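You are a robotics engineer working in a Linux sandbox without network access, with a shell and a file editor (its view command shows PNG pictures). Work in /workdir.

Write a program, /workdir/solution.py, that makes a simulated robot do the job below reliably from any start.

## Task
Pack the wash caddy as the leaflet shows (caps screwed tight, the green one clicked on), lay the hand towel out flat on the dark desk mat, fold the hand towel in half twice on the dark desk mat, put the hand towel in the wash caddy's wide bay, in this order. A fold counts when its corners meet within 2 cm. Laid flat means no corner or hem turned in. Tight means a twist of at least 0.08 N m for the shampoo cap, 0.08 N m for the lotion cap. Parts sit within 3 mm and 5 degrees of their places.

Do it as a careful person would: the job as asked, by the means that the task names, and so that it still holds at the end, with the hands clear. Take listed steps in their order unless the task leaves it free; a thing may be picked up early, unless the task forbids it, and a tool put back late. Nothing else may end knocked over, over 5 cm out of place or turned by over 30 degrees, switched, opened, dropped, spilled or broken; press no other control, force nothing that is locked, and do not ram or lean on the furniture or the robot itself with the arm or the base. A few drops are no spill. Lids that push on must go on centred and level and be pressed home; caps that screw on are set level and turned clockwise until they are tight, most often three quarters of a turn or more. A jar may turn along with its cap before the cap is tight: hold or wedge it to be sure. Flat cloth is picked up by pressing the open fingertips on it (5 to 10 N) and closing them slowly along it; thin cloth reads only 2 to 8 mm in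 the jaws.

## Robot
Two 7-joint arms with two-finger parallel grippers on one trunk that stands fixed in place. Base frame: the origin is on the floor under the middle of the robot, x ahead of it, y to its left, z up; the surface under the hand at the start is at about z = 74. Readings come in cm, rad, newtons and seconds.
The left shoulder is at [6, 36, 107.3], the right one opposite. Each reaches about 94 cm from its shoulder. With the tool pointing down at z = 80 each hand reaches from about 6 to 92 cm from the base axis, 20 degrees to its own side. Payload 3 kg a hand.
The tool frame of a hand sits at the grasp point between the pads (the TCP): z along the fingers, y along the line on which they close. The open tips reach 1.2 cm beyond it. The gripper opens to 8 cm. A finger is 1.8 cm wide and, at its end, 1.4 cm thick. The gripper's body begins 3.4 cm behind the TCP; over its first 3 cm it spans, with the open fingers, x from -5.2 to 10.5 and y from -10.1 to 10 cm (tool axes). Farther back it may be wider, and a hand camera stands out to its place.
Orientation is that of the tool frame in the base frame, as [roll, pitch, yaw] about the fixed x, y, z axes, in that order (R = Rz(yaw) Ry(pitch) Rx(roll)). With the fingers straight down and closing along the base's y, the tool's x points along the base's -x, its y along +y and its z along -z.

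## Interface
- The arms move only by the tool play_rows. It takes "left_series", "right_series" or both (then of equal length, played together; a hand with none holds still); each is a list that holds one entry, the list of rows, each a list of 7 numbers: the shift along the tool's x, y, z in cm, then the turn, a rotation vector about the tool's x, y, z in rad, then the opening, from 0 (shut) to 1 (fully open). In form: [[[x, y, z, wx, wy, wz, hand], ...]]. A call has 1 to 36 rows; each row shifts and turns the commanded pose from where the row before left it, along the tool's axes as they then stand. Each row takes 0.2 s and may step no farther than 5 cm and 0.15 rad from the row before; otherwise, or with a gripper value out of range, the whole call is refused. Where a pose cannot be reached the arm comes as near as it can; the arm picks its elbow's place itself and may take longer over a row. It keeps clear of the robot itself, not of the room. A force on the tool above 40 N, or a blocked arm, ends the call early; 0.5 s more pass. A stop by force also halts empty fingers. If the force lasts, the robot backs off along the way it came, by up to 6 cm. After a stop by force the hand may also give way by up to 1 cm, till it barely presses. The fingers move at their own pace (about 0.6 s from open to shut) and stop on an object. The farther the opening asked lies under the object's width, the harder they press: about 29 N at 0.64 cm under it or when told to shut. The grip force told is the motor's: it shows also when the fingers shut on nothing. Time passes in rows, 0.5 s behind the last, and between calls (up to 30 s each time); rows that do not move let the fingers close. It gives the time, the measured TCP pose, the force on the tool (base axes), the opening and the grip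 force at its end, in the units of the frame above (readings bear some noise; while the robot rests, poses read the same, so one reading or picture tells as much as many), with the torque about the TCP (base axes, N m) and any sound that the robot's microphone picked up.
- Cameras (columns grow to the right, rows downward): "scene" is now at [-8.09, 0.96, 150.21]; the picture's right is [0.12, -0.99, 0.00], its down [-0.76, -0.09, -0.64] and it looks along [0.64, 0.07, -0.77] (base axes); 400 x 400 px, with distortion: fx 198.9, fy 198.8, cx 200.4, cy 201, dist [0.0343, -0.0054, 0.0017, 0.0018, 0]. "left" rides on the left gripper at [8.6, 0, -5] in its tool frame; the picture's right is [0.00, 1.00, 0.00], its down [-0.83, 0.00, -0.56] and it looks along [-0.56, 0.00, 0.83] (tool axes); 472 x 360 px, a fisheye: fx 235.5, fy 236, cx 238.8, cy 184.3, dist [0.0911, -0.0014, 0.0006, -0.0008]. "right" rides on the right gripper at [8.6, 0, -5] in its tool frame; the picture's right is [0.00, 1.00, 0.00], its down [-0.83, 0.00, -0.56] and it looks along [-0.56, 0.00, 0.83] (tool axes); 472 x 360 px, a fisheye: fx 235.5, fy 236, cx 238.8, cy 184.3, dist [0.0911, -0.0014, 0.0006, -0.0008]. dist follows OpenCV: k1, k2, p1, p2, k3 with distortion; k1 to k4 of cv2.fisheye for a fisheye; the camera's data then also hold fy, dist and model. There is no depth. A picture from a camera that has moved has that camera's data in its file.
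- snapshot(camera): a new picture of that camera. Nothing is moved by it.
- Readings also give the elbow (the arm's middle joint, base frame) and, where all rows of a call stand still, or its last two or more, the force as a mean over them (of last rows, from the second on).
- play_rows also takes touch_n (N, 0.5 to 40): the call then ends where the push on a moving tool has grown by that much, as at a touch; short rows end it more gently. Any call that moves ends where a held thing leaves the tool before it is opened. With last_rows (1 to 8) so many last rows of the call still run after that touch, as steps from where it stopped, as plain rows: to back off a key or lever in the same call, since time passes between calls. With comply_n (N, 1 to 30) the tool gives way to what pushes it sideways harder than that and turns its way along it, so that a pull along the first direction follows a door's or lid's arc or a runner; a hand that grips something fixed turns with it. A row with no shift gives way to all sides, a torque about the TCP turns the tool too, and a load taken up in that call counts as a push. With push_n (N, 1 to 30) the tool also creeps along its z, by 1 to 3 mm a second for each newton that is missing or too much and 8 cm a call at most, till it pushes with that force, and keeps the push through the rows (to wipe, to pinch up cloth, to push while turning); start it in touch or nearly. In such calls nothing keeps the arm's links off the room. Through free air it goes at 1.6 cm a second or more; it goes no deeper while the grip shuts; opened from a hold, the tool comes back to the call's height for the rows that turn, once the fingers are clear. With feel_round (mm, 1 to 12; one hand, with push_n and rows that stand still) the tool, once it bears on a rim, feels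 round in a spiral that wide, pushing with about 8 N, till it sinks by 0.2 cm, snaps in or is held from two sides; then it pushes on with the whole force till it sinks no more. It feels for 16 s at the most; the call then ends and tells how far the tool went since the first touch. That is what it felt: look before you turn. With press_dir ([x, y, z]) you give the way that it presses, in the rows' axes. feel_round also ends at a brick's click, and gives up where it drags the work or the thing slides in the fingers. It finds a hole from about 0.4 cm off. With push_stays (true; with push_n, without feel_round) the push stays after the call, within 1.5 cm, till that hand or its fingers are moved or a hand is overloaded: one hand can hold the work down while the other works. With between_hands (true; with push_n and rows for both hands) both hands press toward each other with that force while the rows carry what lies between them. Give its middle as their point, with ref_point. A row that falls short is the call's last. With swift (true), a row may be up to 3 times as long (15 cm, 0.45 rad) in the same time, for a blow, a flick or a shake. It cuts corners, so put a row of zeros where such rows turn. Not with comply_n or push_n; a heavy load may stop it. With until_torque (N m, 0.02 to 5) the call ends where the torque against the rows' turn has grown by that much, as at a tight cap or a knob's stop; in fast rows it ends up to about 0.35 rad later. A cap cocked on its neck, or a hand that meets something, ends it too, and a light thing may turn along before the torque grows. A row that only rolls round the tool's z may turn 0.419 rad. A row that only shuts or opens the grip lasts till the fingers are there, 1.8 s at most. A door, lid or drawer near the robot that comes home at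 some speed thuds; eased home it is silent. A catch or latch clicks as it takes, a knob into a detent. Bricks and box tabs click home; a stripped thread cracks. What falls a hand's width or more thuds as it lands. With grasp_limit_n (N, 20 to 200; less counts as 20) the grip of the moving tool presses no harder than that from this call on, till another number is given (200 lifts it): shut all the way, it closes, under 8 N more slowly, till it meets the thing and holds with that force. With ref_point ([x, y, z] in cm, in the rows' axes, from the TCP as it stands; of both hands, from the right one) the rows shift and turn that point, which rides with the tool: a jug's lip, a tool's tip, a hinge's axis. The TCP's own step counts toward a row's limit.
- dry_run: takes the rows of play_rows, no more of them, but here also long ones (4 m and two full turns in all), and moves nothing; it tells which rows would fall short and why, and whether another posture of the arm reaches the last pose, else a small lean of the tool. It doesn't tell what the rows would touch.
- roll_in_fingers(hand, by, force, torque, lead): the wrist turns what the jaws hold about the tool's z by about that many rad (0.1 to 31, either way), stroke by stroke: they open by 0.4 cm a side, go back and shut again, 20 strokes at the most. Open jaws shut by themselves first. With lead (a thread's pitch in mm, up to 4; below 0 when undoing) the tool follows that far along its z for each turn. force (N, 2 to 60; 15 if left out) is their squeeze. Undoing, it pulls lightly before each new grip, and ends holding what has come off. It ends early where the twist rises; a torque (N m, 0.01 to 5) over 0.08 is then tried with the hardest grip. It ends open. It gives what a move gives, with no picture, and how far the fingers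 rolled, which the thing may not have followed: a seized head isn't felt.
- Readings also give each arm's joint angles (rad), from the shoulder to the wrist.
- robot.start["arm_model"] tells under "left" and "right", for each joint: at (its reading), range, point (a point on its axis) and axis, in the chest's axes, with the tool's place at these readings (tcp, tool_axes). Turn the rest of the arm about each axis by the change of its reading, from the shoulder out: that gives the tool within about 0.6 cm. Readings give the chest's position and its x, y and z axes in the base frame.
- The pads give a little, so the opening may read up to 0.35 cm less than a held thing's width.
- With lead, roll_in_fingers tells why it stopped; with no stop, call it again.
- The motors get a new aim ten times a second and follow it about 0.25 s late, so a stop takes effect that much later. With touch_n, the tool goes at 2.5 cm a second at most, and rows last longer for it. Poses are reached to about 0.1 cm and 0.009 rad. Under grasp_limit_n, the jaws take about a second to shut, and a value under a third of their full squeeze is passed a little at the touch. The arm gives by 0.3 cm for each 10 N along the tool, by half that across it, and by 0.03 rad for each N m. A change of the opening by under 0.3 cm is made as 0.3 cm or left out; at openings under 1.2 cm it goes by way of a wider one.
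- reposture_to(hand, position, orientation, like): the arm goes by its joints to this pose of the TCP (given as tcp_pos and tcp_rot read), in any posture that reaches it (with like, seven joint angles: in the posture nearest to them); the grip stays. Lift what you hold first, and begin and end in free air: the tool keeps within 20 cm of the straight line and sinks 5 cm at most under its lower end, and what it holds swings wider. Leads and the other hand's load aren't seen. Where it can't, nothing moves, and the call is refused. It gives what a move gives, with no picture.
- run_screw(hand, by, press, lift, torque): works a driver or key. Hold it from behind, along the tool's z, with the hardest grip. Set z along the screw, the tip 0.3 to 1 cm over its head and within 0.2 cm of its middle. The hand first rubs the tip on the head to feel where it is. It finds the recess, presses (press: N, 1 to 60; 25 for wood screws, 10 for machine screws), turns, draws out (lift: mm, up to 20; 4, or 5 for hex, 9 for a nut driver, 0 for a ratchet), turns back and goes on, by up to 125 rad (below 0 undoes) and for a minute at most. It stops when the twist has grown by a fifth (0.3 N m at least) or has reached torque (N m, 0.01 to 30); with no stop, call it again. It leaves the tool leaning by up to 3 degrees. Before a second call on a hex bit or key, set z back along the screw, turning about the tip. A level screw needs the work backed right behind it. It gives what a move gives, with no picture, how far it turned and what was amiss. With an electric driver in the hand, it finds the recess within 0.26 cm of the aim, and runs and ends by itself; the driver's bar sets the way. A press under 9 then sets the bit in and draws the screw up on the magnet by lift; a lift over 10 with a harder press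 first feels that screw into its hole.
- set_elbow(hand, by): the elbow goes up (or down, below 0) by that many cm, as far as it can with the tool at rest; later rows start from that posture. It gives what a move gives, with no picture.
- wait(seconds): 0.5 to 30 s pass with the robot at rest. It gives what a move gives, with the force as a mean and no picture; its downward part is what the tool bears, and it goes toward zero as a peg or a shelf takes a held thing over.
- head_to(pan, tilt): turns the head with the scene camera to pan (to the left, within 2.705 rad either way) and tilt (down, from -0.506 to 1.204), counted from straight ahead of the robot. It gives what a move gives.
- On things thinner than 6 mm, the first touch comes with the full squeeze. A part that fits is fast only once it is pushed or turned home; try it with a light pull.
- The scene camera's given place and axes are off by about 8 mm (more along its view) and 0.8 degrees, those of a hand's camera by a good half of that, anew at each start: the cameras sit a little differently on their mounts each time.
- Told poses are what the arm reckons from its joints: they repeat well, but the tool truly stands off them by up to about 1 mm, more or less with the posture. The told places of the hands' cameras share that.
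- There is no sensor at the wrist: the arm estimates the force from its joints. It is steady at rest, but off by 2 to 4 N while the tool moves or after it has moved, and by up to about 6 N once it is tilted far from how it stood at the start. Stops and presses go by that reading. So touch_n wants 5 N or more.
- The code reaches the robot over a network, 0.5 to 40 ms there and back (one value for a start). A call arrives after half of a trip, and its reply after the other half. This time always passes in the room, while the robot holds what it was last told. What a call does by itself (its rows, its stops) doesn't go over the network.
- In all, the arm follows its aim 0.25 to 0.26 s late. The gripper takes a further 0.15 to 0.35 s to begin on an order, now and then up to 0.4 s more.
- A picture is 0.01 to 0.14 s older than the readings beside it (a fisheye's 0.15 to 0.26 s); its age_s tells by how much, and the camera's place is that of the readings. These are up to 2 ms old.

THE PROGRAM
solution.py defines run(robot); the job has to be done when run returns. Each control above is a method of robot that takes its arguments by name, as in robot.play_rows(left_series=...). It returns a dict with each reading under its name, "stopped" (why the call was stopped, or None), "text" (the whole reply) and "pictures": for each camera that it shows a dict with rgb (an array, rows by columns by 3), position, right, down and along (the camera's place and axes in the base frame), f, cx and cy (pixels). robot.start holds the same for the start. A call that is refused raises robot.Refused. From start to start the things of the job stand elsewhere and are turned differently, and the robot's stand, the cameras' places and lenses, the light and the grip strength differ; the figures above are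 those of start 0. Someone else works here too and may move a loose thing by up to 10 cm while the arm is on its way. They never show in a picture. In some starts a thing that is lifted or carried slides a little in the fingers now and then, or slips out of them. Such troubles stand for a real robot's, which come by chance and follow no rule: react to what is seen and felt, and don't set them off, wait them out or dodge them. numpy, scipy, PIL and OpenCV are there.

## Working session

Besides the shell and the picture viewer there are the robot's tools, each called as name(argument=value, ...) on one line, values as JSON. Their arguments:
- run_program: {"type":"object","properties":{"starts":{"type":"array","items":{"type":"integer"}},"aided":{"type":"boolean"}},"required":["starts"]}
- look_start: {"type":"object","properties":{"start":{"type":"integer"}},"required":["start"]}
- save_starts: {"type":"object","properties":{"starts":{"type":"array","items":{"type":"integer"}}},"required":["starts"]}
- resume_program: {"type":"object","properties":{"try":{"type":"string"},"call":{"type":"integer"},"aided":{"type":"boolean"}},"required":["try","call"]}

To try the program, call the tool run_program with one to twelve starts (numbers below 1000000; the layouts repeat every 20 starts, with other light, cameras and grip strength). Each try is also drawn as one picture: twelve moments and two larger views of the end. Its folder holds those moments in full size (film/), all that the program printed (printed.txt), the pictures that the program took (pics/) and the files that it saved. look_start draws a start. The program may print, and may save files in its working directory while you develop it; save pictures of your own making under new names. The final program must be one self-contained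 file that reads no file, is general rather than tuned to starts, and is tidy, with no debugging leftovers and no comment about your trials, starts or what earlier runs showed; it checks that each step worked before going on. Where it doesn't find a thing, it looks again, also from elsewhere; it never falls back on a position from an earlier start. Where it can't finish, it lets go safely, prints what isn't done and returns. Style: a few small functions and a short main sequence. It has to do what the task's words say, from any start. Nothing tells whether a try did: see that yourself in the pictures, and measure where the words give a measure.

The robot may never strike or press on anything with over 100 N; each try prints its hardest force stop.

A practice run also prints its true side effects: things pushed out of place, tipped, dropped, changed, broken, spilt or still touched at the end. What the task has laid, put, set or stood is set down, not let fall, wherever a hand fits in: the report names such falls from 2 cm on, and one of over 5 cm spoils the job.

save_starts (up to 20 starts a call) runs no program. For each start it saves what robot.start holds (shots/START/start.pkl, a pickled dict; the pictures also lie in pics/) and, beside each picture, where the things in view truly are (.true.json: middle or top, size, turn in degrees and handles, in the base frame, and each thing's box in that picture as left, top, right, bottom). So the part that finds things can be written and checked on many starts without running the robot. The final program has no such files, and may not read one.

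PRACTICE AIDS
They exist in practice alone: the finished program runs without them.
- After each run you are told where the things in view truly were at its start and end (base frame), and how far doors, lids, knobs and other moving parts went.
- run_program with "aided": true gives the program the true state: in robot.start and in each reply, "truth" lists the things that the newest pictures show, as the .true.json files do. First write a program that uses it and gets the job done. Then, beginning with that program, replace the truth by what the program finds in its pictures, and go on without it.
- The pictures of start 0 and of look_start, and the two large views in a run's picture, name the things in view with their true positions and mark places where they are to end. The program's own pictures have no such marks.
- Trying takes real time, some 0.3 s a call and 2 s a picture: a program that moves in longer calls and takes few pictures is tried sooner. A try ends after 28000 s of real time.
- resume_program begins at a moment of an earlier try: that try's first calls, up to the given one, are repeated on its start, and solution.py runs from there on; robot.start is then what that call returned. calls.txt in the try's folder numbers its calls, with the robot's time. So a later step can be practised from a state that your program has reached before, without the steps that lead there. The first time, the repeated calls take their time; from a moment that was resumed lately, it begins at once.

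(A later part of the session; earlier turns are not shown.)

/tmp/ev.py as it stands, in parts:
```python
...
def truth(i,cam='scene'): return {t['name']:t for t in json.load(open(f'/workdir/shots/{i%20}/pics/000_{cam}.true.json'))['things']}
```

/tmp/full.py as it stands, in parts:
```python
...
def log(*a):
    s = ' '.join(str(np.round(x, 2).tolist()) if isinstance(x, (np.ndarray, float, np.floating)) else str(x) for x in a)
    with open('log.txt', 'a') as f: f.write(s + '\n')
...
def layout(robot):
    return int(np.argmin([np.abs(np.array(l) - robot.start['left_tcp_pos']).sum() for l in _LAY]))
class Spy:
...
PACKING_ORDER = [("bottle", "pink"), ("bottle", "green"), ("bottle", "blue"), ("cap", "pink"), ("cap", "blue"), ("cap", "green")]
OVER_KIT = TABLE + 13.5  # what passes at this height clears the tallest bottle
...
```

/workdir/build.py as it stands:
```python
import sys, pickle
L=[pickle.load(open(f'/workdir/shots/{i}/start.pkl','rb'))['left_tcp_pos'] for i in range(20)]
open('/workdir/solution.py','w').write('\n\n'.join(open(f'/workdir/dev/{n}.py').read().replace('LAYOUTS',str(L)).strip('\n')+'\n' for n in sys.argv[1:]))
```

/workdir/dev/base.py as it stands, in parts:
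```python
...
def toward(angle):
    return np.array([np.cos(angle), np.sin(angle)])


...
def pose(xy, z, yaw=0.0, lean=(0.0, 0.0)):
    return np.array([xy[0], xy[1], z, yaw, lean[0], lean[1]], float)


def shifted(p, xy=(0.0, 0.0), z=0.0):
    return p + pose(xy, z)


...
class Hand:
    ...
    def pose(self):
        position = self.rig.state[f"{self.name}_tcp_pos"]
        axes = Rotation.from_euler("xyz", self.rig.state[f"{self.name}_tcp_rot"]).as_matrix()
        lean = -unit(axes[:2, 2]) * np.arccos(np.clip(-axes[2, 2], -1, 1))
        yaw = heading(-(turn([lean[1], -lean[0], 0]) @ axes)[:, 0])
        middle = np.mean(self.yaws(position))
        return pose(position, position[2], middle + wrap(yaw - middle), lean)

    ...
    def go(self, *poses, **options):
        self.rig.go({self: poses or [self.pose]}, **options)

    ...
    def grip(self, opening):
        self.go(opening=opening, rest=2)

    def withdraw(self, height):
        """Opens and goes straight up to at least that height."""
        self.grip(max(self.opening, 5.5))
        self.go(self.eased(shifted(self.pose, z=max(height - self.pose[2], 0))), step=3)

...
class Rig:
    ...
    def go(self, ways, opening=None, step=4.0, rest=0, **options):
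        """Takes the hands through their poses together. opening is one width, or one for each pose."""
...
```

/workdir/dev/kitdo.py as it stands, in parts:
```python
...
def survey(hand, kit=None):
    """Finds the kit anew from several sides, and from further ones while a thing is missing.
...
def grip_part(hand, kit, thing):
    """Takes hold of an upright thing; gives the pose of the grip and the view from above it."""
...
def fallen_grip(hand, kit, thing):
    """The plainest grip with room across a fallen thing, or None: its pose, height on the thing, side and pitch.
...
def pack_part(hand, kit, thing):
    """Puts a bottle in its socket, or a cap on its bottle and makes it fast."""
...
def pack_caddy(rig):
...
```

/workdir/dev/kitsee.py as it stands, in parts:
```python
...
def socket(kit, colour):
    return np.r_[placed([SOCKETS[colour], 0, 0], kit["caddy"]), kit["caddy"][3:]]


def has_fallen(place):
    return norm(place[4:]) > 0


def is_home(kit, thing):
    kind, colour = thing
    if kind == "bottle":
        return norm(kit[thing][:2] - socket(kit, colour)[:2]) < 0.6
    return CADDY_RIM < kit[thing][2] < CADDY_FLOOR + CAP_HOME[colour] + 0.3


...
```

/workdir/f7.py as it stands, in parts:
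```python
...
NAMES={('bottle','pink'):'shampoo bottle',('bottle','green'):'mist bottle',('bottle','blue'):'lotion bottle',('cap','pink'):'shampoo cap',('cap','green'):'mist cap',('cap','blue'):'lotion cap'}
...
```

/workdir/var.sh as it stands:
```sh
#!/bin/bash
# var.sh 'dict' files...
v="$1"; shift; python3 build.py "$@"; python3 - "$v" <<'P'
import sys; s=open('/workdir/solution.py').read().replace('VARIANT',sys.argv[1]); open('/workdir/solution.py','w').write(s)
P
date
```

```bash
cd /workdir; cat dev/toweldo.py
```

```text
# ---------------------------------------------------------------- handling the towel

CLOTH_GRIP = TABLE + TIP + 0.13  # the TCP's height with the fingertips just off the mat
INSET = 1.6  # a hem is gripped this far from its corner
HEM_GRIPS = {1: (5.0, 3.5, 0.085, 0.13), 2: (6.0, 4.3, 0.13, 0.2)}  # layers: opening, bite, leans
FOLDED_SIZES = {1: (14.5, 43.0), 2: (14.6, 21.3)}  # folds: the outline's width and length
BAY_SIZE = (15.0, 21.2)  # the packet's outline as it lies in the bay
TRIES = {"hem": 4, "diagonal": 1, "faint hem": 1, "hang": 2}  # how often a way of spreading is tried before the towel is hung anew

Desk = namedtuple("Desk", "near left caddy")  # the mat's near and left edges, and the middle of the caddy's left rim
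Grip = namedtuple("Grip", "hand start end opening force", defaults=[7])  # start, end: the poses before and after the fingers close


def is_clear(desk, p):
    """Whether the hand's body keeps off the caddy and off what stands behind that."""
    body = p[:3] + np.array([(10.5, 3, -3.4), (10.5, -3, -3.4), (3.2, 10, -3.4), (3.2, -10, -3.4), (-3.2, 10, -3.4),
                             (-3.2, -10, -3.4), (-5.2, 0, -3.4), (0, 5, 1), (0, -5, 1)]) @ tool_axes(p).T
    x, y = (body[:, :2] - desk.caddy).T
    return not np.any(((y < 0.8) & (body[:, 2] < CADDY_RIM + 0.8)) | ((y < 10.5) & (x > 15 + 0.36 * (body[:, 2] - TABLE))))


def first_grip(desk, hand, yaw, opening, start, end):
    """The grip that closes across yaw, turned round or pitched as far as reach and room need; or None."""
    arm = start[:2] - hand.shoulder[:2]
    best = 0.2 * np.sign(toward(yaw) @ left_of(arm)) * (norm(arm) < 50)  # close in, an upright hand would straighten the wrist
    for pitch, half_turns in product(sorted(np.arange(-0.35, 0.36, 0.05), key=lambda a: abs(a - best)), (0, -1, 1)):
        poses = [p + pose((0, 0), 0, yaw + np.pi * half_turns, pitch * toward(yaw)) for p in (start, end)]
        if all(hand.reaches(p) and is_clear(desk, p) for p in poses):
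            return Grip(hand, *poses, opening)


def hem_grip(desk, hand, point, outward, yaw, layers=1):
    """One finger holds the cloth down while the other, on the mat, scoops the hem up against it."""
    opening, bite, lean, last_lean = HEM_GRIPS[layers]
    return first_grip(desk, hand, yaw, opening, pose(point + outward * (opening / 2 - bite), CLOTH_GRIP, 0, lean * outward),
                      pose(point - outward * bite, CLOTH_GRIP, 0, last_lean * outward))


def tip_grip(desk, hand, tip):
    """Takes a clean corner by one of its hems, any other tip by a ridge that runs out into it."""
    inward = heading(tip.inward)
    if tip.square:
        grips = [hem_grip(desk, hand, tip.point + INSET * toward(inward + by), -toward(inward - by), inward + by) for by in (np.pi / 4, -np.pi / 4)]
        return min(filter(None, grips), key=lambda grip: norm(grip.start[4:]), default=None)
    p = pose(tip.point + 2.2 * tip.inward, CLOTH_GRIP)
    return next(filter(None, (first_grip(desk, hand, inward + by, 4.0, p, p) for by in (0, 0.3, -0.3, 0.6, -0.6))), None)


def park(hand, desk):
    """Takes the hand out of the other's way: the right one beyond the caddy, the left one to the mat's end."""
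    here = hand.pose
    x = max(desk.caddy[0] - 3, 42)
    y = desk.left - 10 if hand.name == "left" else desk.caddy[1] - 44
    if norm(here[:2] - (x, y)) > 12 or here[2] < TABLE + 20:
        hand.go(hand.eased(shifted(here, z=5)), hand.eased(pose((x, here[1]), TABLE + 24, here[3])), hand.eased(pose((x, y), TABLE + 26)))


def approach(grip, desk):
    hand, goal = grip.hand, grip.start
    y = min(goal[1], desk.caddy[1] + 12) if hand.name == "right" else goal[1]  # low down, the right hand keeps under the left elbow
    over = pose((min(goal[0], max(desk.caddy[0], 45)), y), TABLE + 18, goal[3])
    hand.go(hand.eased(over), hand.eased(shifted(goal, z=9)), hand.eased(shifted(goal, z=5)), opening=grip.opening)


def close_on_cloth(hand, start, end, opening, force):
    """Presses the open fingertips on the cloth and closes them slowly along it."""
    lowest = shifted(start, z=0.9 * norm(start[4:]) * np.all(start == end) - 0.5 * np.any(start != end))
    astride = hand.touch(lowest, 5) < lowest[2] + 0.12 and np.all(start == end)  # both fingers are beside a narrow tip
    push = {} if astride else {"push_n": force, "press_dir": (-tool_axes(start)[2]).tolist()}
    hand.go(rest=2 + int(max(hand.pose[2] - CLOTH_GRIP, 0) / 0.35), **push)
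    start, end = hand.pose, hand.pose + end - start
    for _ in range(3):
        shares = np.minimum(np.arange(opening - hand.gap + 0.5, opening + 1.75, 0.5) / opening, 1)
        with suppress(Trouble):
            return hand.go(*(start + share * (end - start) for share in shares), opening=opening * (1 - shares), **push)
        log('SNAG')
    raise Trouble("the fingertips catch on the mat")


def pinch(desk, grips, least=0.1, most=8.0):
    """Takes hold of the cloth, which must then read between least and most in the jaws."""
    for grip in grips[::-1]:
        approach(grip, desk)
    for grip in grips:
        close_on_cloth(*grip)
    hands = [grip.hand for grip in grips]
    hands[0].rig.go({hand: [hand.eased(shifted(hand.pose, z=1.5))] for hand in hands}, step=0.75, rest=1)
    log('PINCH', [hand.gap for hand in hands])
    if not all(least < hand.gap < most for hand in hands):
        raise Trouble("the pinch got too little or too much cloth")


def let_go(rig, opening=5.0, leave=(0.0, 0.0)):
    """Opens the shut hands and lifts them off the towel."""
    hands = [hand for hand in (rig.left, rig.right) if hand.opening == 0]
    rig.go({hand: [hand.pose] for hand in hands}, opening=opening, rest=2)
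    rig.go({hand: [hand.eased(shifted(hand.pose, leave, 5))] for hand in hands}, step=2.0)


def set_down(rig, desk):
    """After a mishap: lays what the hands still hold of the towel on the mat and frees them."""
    hands = [hand for hand in (rig.left, rig.right) if hand.holds and hand.pose[2] > TABLE + 5]
    with suppress(Trouble):
        if len(hands) == 1 and hands[0].pose[1] < desk.caddy[1] + 10:
            hands[0].go(*route(hands[0], pose((desk.near + 22, desk.caddy[1] + 25), TABLE + 24, hands[0].pose[3]), 0)[:2])
        if hands:
            rig.go({hand: [hand.eased(pose(hand.pose[:2] + [3, 0], TABLE + 5, hand.pose[3]))] for hand in hands}, step=2.0)
    for hand in (rig.left, rig.right):
        if hand.pose[2] < TABLE + 2:
            hand.go(shifted(hand.pose, z=1))
        hand.withdraw(TABLE + 8)


def carry(rig, ways, **options):
    rig.go({hand: [hand.eased(p) for p in way] for hand, way in ways.items()}, **options)
    if not all(hand.holds for hand in ways):
        raise Trouble("the towel slipped out of the fingers")


def look_down(hand, middle, find):
    """A view from above the middle, or else from beside it, and what find makes of that."""
    for offset in ((0, 0), (-5, -12), (5, 8)):
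        view = hand.look(*route(hand, pose(middle + offset, TABLE + 32, 0.0, (0.38, 0.0)), 0)[1:], opening=8)
        with suppress(Trouble):
            return view, find(view)
    raise Trouble("cannot see the towel on the mat")


def find_desk(rig, kit):
    """Finds the mat's edges from several sides, which also tells the errors of the left hand's camera."""
    hand = rig.left
    middle = find_with_head(rig, towel_middle)
    *views, corner = look_down(hand, middle + [0, 9], partial(rough_mat_corner, middle=middle))
    for x, y, yaw in ((22, -14, 1.3), (20, -16, -0.1), (18, -22, -1.5), (15, -17, -2.7), (14, -44, -2.7)):
        views.append(hand.look(hand.eased(pose(corner + [x, y], TABLE + 17, yaw, 0.2 * toward(yaw)))))
    return Desk(*fit_mat(views, corner), placed([0, 24.25, 0], kit["caddy"])[:2])


def see_towel(rig, desk, height=TABLE + 0.3):
    """The towel from above, with the hands clear of it."""
    hand = rig.left
    try:
        park(rig.right, desk)
    except Trouble:
        park(hand, desk)
        park(rig.right, desk)
    low, high = np.array([desk.near - 4, desk.caddy[1] - 20]), np.array([desk.near + 50, desk.left + 4])
    _, towel = look_down(hand, np.array([desk.near + 25, desk.left - 28]), partial(Towel, low=low, high=high, height=height))
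    hand.unwind()
    rig.right.unwind()
    spy_towel(rig, _, towel, desk)
    return towel


def work_line(rig, desk):
    """Where the flat towel's near right corner is to lie, and the way its near hem runs, so that both hands get at it."""
    for skew in np.arange(0, 0.25, 0.01):
        corner, along = np.array([desk.near + 3.5, desk.caddy[1] + 13 + 20 * skew]), toward(np.pi / 2 - skew)
        if norm(corner + (LONG - INSET) * along - rig.left.shoulder[:2]) > 31:
            break
    return corner, along


def hang_and_drag(rig, desk, grip, inward):
    """Lifts the towel by one tip, from which the cloth lies inward, and draws it out into a strip."""
    hand = grip.hand
    first, last = np.array([desk.near + 34, desk.left - 9]), np.array([desk.near + 10, desk.caddy[1] + 14])
    pinch(desk, [grip])
    yaw = grip.end[3] + wrap(heading(first - last) - heading(inward))
    yaw = min(yaw + np.array([-2, 0, 2]) * np.pi, key=lambda a: abs(a - np.mean(hand.yaws(last))))
    way = [pose(first + share * (last - first), TABLE + z, yaw) for share, z in ((0, 53), (0, 48), (0.57, 22), (0.87, 8), (1, 2))]
    carry(rig, {hand: [shifted(hand.pose, z=14), *way]})
    let_go(rig, 4.0)


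def unfold(rig, desk, towel):
    """Lifts a badly folded towel off the mat or out of the bay by its top layer, so that it falls open."""
    spot = towel.middle - desk.caddy
    spot = np.clip(spot, (-1.5, -11), (1.5, -8)) if spot[1] < 0 else (spot[0], max(spot[1], 3))  # clear of the caddy's rim
    p = rig.left.eased(pose(desk.caddy + spot, CLOTH_GRIP, -np.pi / 2))
    hang_and_drag(rig, desk, Grip(rig.left, p, p, 3.0), toward(-np.pi / 2))


def stretch_and_lay(rig, desk, grips, span, depth, start, along, feel=True):
    """Lifts the towel by two corners, pulls it taut to about span and draws it out depth cm away from the robot.

    Its trailing side is to lie on the line that runs from start, below the right hand, along.
    """
    pinch(desk, grips)
    right, left = rig.right, rig.left
    across = left.pose[:2] - right.pose[:2]
    yaws = {hand: hand.pose[3] + wrap(heading(along) - heading(across)) for hand in (right, left)}

    def both(width, *stations):
        return {hand: [pose(start + (span + side * width) / 2 * along - x * left_of(along), TABLE + z, yaws[hand]) for x, z in stations]
                for hand, side in ((right, -1), (left, 1))}

    top = (-2.5, depth + 3.5)
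    carry(rig, {hand: [shifted(hand.pose, z=10)] for hand in (right, left)})
    carry(rig, both(min(norm(across), span) - 2, top), rest=2)
    if feel:
        carry(rig, both(span + 2, top), step=0.5, touch_n=6)
    width = norm(left.pose[:3] - right.pose[:3]) - 0.4 if feel else span + 1.7
    log('TAUT', width)
    carry(rig, both(width, (-2.5, depth - 0.5), (0.38 * depth, 0.68 * depth), (0.8 * depth, 7), (depth, 2.3)), step=3)
    let_go(rig)


def long_hems(towel):
    """The pairs of tips, right one first, between which a long hem may lie, with the share of it that shows."""
    for pair in combinations(towel.tips, 2):
        a, b = sorted(pair, key=lambda tip: tip.point[1])
        if 34 < norm(a.point - b.point) < LONG + 3 and (a.square or b.square):
            yield a, b, towel.edge_between(a.point, b.point)


def hem_grips(rig, desk, towel, a, b):
    """The grips of the right and the left hand at the ends of a hem."""
    along = unit(b.point - a.point)
    outward = left_of(along) * np.sign(left_of(along) @ (a.point - towel.middle))
    return [hem_grip(desk, hand, tip.point + INSET * way, outward, heading(way)) if tip.square else tip_grip(desk, hand, tip)
            for hand, tip, way in ((rig.right, a, along), (rig.left, b, -along))]


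def hem_moves(rig, desk, towel, name, least, spread):
    """Lays a towel of at least that spread anew by a long hem of which at least that share shows; clean and near ones first."""
    corner, along = work_line(rig, desk)
    hems = [(min(shows, 0.75) + a.square * b.square / 10 - (a.point + b.point)[0] / 2000, a, b)
            for a, b, shows in long_hems(towel) if shows > least and towel.spread > spread]
    for _, a, b in sorted(hems, key=lambda hem: -hem[0]):
        grips = hem_grips(rig, desk, towel, a, b)
        if all(grips):
            yield name, partial(stretch_and_lay, rig, desk, grips, LONG - 2 * INSET, SHORT - 2, corner + INSET * along, along,
                                not (a.square and b.square and norm(a.point - b.point) > LONG - 1.5))


def diagonal_moves(rig, desk, towel):
    """Stretches a strip by its ends, which lays two flaps open."""
    start = np.array([desk.near + 3, desk.caddy[1] + 12.5])
    along = unit(np.array([max(start[0] + 2, 36), start[1] + 45]) - start)
    for pair in sorted(combinations(towel.tips, 2), key=lambda pair: -norm(pair[0].point - pair[1].point)):
        a, b = sorted(pair, key=lambda tip: tip.point[1])
        grips = [tip_grip(desk, rig.right, a), tip_grip(desk, rig.left, b)]
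        if norm(a.point - b.point) > LONG + 2 and b.point[1] - a.point[1] > 25 and all(grips):
            yield "diagonal", partial(stretch_and_lay, rig, desk, grips, 45.0, 21.0, start, along)


def hanging_moves(rig, desk, towel, stale):
    """Hangs the towel by a tip that stands far out, though not by one just let go at the stale places."""
    def promise(tip):
        return norm(tip.point - towel.middle) + tip.square - 30 * any(norm(tip.point - place) < 7 for place in stale)

    middle = Tip(towel.middle, toward(1.0), np.pi, False)
    for tip in [*sorted(towel.tips, key=promise, reverse=True), middle]:
        if grip := tip_grip(desk, rig.left, tip):
            yield "hang", partial(hang_and_drag, rig, desk, grip, tip.inward)


def quad(towel):
    """The four corners: near right, far right, far left, near left."""
    box = cv2.boxPoints(cv2.minAreaRect(np.float32(towel.outline)))
    box = box[np.argsort([heading(p - towel.middle) for p in box])]
    tips = np.array([tip.point for tip in towel.tips]).reshape(-1, 2)
    return np.array([tips[norm(tips - p).argmin()] if np.any(norm(tips - p) < 3) else p for p in box])


def is_flat(towel):
    corners = quad(towel)
    sides = norm(np.roll(corners, -1, axis=0) - corners)
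    log('FLAT?', sides, towel.spread, [t.square for t in towel.tips], towel.creases(0.7))
    return (len(towel.tips) == 4 and all(tip.square for tip in towel.tips) and towel.spread > 0.96
            and np.all(np.abs(sides - [SHORT, LONG, SHORT, LONG]) < 1.2) and towel.creases(0.7) < 3)


def fold_grips(rig, desk, towel):
    """The grips for the first fold, if the towel lies flat and where the hands can fold it."""
    if not is_flat(towel):
        return None
    corners = quad(towel)
    a, b = (Tip(point, None, np.pi / 2, True) for point in corners[[0, 3]])
    grips = hem_grips(rig, desk, towel, a, b)
    corner, along = work_line(rig, desk)
    return all(grips) and norm(corners[[0, 3]] - [corner, corner + LONG * along]).max() < 7 and grips


def spreading_move(rig, desk, towel, past, stale):
    """The most promising way to spread the towel further, after the past ones: its name and the move."""
    moves = [*hem_moves(rig, desk, towel, "hem", 0.75, 0.5), *diagonal_moves(rig, desk, towel),
             *hem_moves(rig, desk, towel, "faint hem", 0.42, 0.33), *hanging_moves(rig, desk, towel, stale)]
    if not moves:
        raise Trouble("the towel is out of reach")
    log('MOVES', [m[0] for m in moves])
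    return min(moves, key=lambda move: (past.count(move[0]) >= TRIES[move[0]], past == ["hang"] and move[0] != "diagonal"))


def fold_lengthwise(rig, desk, towel):
    """Both hands lay the near hem on the far one."""
    corners = quad(towel)
    grips = fold_grips(rig, desk, towel)
    along = unit(corners[2] - corners[1])
    away = -left_of(along)
    pinch(desk, grips, 0.35, 0.65)
    spy_cloth('G1', rig.right, rig.left)
    span = norm(rig.left.pose[:2] - rig.right.pose[:2])
    ways = {}
    for grip, side in zip(grips, (-1, 1)):
        first, last = grip.hand.pose[:2], corners[1:3].mean(axis=0) + (side * span / 2 - 0.65) * along - (3.45 + 0.5 * side) * away
        ways[grip.hand] = [pose(first + share * (last - first), TABLE + z, grip.end[3], (grip.end[4:] @ along) * along)
                           for share, z in ((0.3, 9.5), (0.55, 10.5), (0.8, 7.5), (1, 3.0))]
    carry(rig, ways, step=1.5, rest=2)
    spy_cloth('REL1', rig.right, rig.left)
    let_go(rig)


def end_point(towel, corners, end, depth):
    """The point of the strip's right (0) or left (3) end that lies depth from its closed side."""
    inward = unit(corners[3 - end] - corners[end])
    across = left_of(unit(corners[0] - corners[3]))
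    x, y = (towel.outline - corners[end]) @ across, (towel.outline - corners[end]) @ inward
    depth += np.median(x[(np.abs(x) < 4) & (np.abs(y - 4) < 2)])
    return corners[end] + depth * across + np.median(y[(np.abs(x - depth) < 1.5) & (y < 8)]) * inward


def fold_crosswise(rig, desk, towel):
    """The left hand lays the left end on the right one."""
    corners = quad(towel)
    start, goal = (end_point(towel, corners, end, 7.0) for end in (3, 0))
    way = unit(goal - start)
    log('ENDS', start, goal, corners)
    grip = hem_grip(desk, rig.left, start, -way, heading(left_of(way)), 2)
    if not grip:
        raise Trouble("the towel's end is out of reach")
    pinch(desk, [grip], 0.5, 0.95)
    spy_cloth('G2', rig.left)
    first, last = rig.left.pose[:2], goal - 3.0 * way + 0.55 * left_of(way)
    carry(rig, {rig.left: [pose(first + share * (last - first), TABLE + z, grip.end[3], lean * way) for share, z, lean in
                           ((0.35, 13.5, 0.6), (0.6, 14.5, 1.0), (0.87, 10.5, 1.0), (1, 5.0, 0.55))]}, step=1.5, rest=2)
    spy_cloth('REL2', rig.left)
    let_go(rig, 7.0, 2 * way)


def is_folded(towel, folds):
    """Whether the towel has the size that so many neat folds give it, with no hem or ridge across it."""
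    log('FOLDED?', towel.size(), towel.spread, towel.creases(2.2))
    return np.all(np.abs(towel.size() - FOLDED_SIZES[folds]) < 1.25) and towel.creases(2.2) < 4


def spread_ridge(hand, way):
    """Lowers the pinched ridge, strokes it flat that way with the opening finger and lifts the hand off."""
    hand.touch(shifted(hand.pose, z=TABLE + 2 - hand.pose[2]), 8)
    hand.press(8, 6)
    spy_cloth('REL3', hand)
    widths, here = np.linspace(hand.gap, 8, 12), hand.pose
    hand.go(*(shifted(here, (width - widths[0]) / 2 * way) for width in widths), opening=widths, rest=2,
            push_n=8, press_dir=(-tool_axes(here)[2]).tolist())
    hand.go(hand.eased(shifted(hand.pose, -way, 6)), step=2)


def lay_in_bay(rig, desk, caddy, towel):
    """The left hand pinches up a ridge near the packet's closed end and draws the packet in over the bay's rim."""
    hand, corners = rig.left, quad(towel)
    closed, other = corners[2:].mean(axis=0), corners[:2].mean(axis=0)
    way, along = unit(closed - other), toward(caddy[3])
    heel = closed - 10.5 * way - 2.6 * left_of(way)
    pinch(desk, [Grip(hand, *(pose(heel + by * way, CLOTH_GRIP, heading(way) - np.pi / 2) for by in (4.0, 0.5)), 8.0, 20)])
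    spy_cloth('G3', hand)
    if hand.gap < 1.65:
        spread_ridge(hand, way)
        raise Trouble("the pinch missed the lowest layer")
    here, spot = hand.pose, placed([BAY[0] + 0.5, BAY[1] - 2, 0], caddy)[:2]
    last = hand.eased(pose(spot + 3 * along, TABLE + 3.5, heading(along) - np.pi / 2))
    rise = [pose(here[:2] - back * way, TABLE + z, here[3]) for back, z in ((2, 8.5), (6, 15.5), (7, 26))]
    over, *descent = (pose(spot - back * along, TABLE + z, last[3], lean * along if lean else last[4:]) for back, z, lean in
                      ((18.5, 26, 0.25), (18.5, 14, 0.25), (12, 11, 0.12), (6, 9, 0), (0, 6.5, 0)))
    carry(rig, {hand: rise}, step=2)
    carry(rig, {hand: [over]}, step=2.5, rest=2)
    spy_cloth('H3', hand)
    carry(rig, {hand: descent}, step=1.3)
    with suppress(Trouble):  # the look that follows tells how the packet lies
        spread_ridge(hand, along)


def put_in_bay(rig, desk, kit, towel):
    """Lays the packet in the bay and tells whether it lies neatly there."""
    hand, caddy = rig.left, survey(rig.right, kit)["caddy"]
    park(rig.right, desk)
    lay_in_bay(rig, desk, caddy, towel)
    bay = placed([*BAY, 0], caddy)[:2]
    view = hand.look(*route(hand, pose(bay, TABLE + 22, -1.2, 0.3 * toward(-1.2)), 0), opening=8)
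    towel = Towel(view, bay - 18, bay + 18, TABLE + 2)
    spy_towel(rig, view, towel, desk)
    bay_looks(hand, bay)
    open_end = (towel.places - towel.middle) @ toward(caddy[3]) < -2.5  # farther on, the pinch may leave a harmless wave
    log('BAY?', towel.size(), towel.creases(2.2), towel.creases(2.2, open_end))
    return (norm(towel.middle - bay) < 4 and np.all(np.abs(towel.size() - BAY_SIZE) < 1.35)
            and towel.creases(2.2, open_end) < 2 and towel.creases(2.2) < 12)


def stow_towel(rig, kit):
    """Looks at the towel and makes the move that its state calls for, until it lies folded in the bay."""
    desk = find_desk(rig, kit)
    log('DESK', desk, rig.left.mount.round(3).tolist())
    past, stale, folds, smooth = [], [], 0, False
    for _ in range(48):
        towel = see_towel(rig, desk, TABLE + 0.3 + 0.45 * folds)
        if towel.middle[1] < desk.caddy[1] + 3 or (folds and not is_folded(towel, folds)):
            name, move = "hang", partial(unfold, rig, desk, towel)
        elif folds == 2:
            name, move = "bay", partial(put_in_bay, rig, desk, kit, towel)
        elif folds == 1:
            name, move = "fold", partial(fold_crosswise, rig, desk, towel)
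        elif smooth and fold_grips(rig, desk, towel):
            name, move = "fold", partial(fold_lengthwise, rig, desk, towel)
        else:
            name, move = spreading_move(rig, desk, towel, past, stale)
        log('MOVE', name)
        past = [*past, name] if name in ("hem", "diagonal", "faint hem") else [name]
        try:
            if move():
                return
            folds, smooth = folds + 1 if name == "fold" else 0, name == "hem" and towel.spread > 0.93
        except Trouble as trouble:
            print("trying again:", trouble); log('TROUBLE', trouble)
            set_down(rig, desk)
            smooth = False
        stale = [hand.pose[:2] for hand in (rig.left, rig.right)]
    raise Trouble("the towel is not folded neatly" if folds < 2 else "the towel is folded but not in the bay")
```

```bash
cd /workdir; cat > dev/xc.py <<'E'
def drop(hand, kit, thing, rng):
    grasp, _ = grip_part(hand, kit, thing)
    hand.go(shifted(grasp, z=1.5), step=1.0)
    h = rng.uniform(3, 14); d = rng.uniform(0, 6) * toward(rng.uniform(0.3, 2.8))
    tilt = pose((0, 0), 0, 0, rng.uniform(0.0, 0.5) * toward(rng.uniform(-3.14, 3.14)))
    hand.go(shifted(grasp, z=max(h, 12)))
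    hand.go(shifted(grasp, d * (h > 11), max(h, 7)) + tilt)
    log('DROP', thing, h, tilt)
    hand.grip(7)
    hand.withdraw(OVER_KIT + 3)
_next_part = next_part
_n = [0]; _t = [None]
def next_part(hand, kit, loose):
    _n[0] += 1
    thing = _t[0]
    T = hand.rig.robot.truth[NAMES[thing]]
    log('NEXT', thing, kit.get(thing), T['centre'], T.get('yaw'), T.get('tilt'), {k: v for k, v in T.items() if k not in ('name', 'box', 'centre')})
    if _n[0] > 4: return None
    if thing and has_fallen(kit[thing]) and not fallen_grip(hand, kit, thing): return log('NO ROOM')
    return None if is_home(kit, thing) else thing
_call = Rig.call
def call(self, control, **a):
    r = _call(self, control, **a)
    if 'out of reach' in r['text']: _n[0] += 3
    return r
Rig.call = call
def run(robot):
    rig = Rig(Spy(robot)); hand = rig.right
    n = layout(robot); rng = np.random.default_rng(n + 400)
    kit = survey(hand)
    for thing in PACKING_ORDER[:3]:
        try: pack_part(hand, kit, thing)
        except Trouble as t: log('TROUBLE', t); return
        hand.withdraw(OVER_KIT + 3)
        kit[thing] = socket(kit, thing[1])
    _t[0] = PACKING_ORDER[3 + n % 3]
    drop(hand, kit, _t[0], rng)
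    log('RESUME', rig.robot.n)
    try:
        pack_caddy(rig)
    except Trouble as t:
        log('GIVE UP', t); print('give up', t)
E
./var.sh "{}" base dbg kitsee kitdo xc
```

```text
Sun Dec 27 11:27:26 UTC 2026
```

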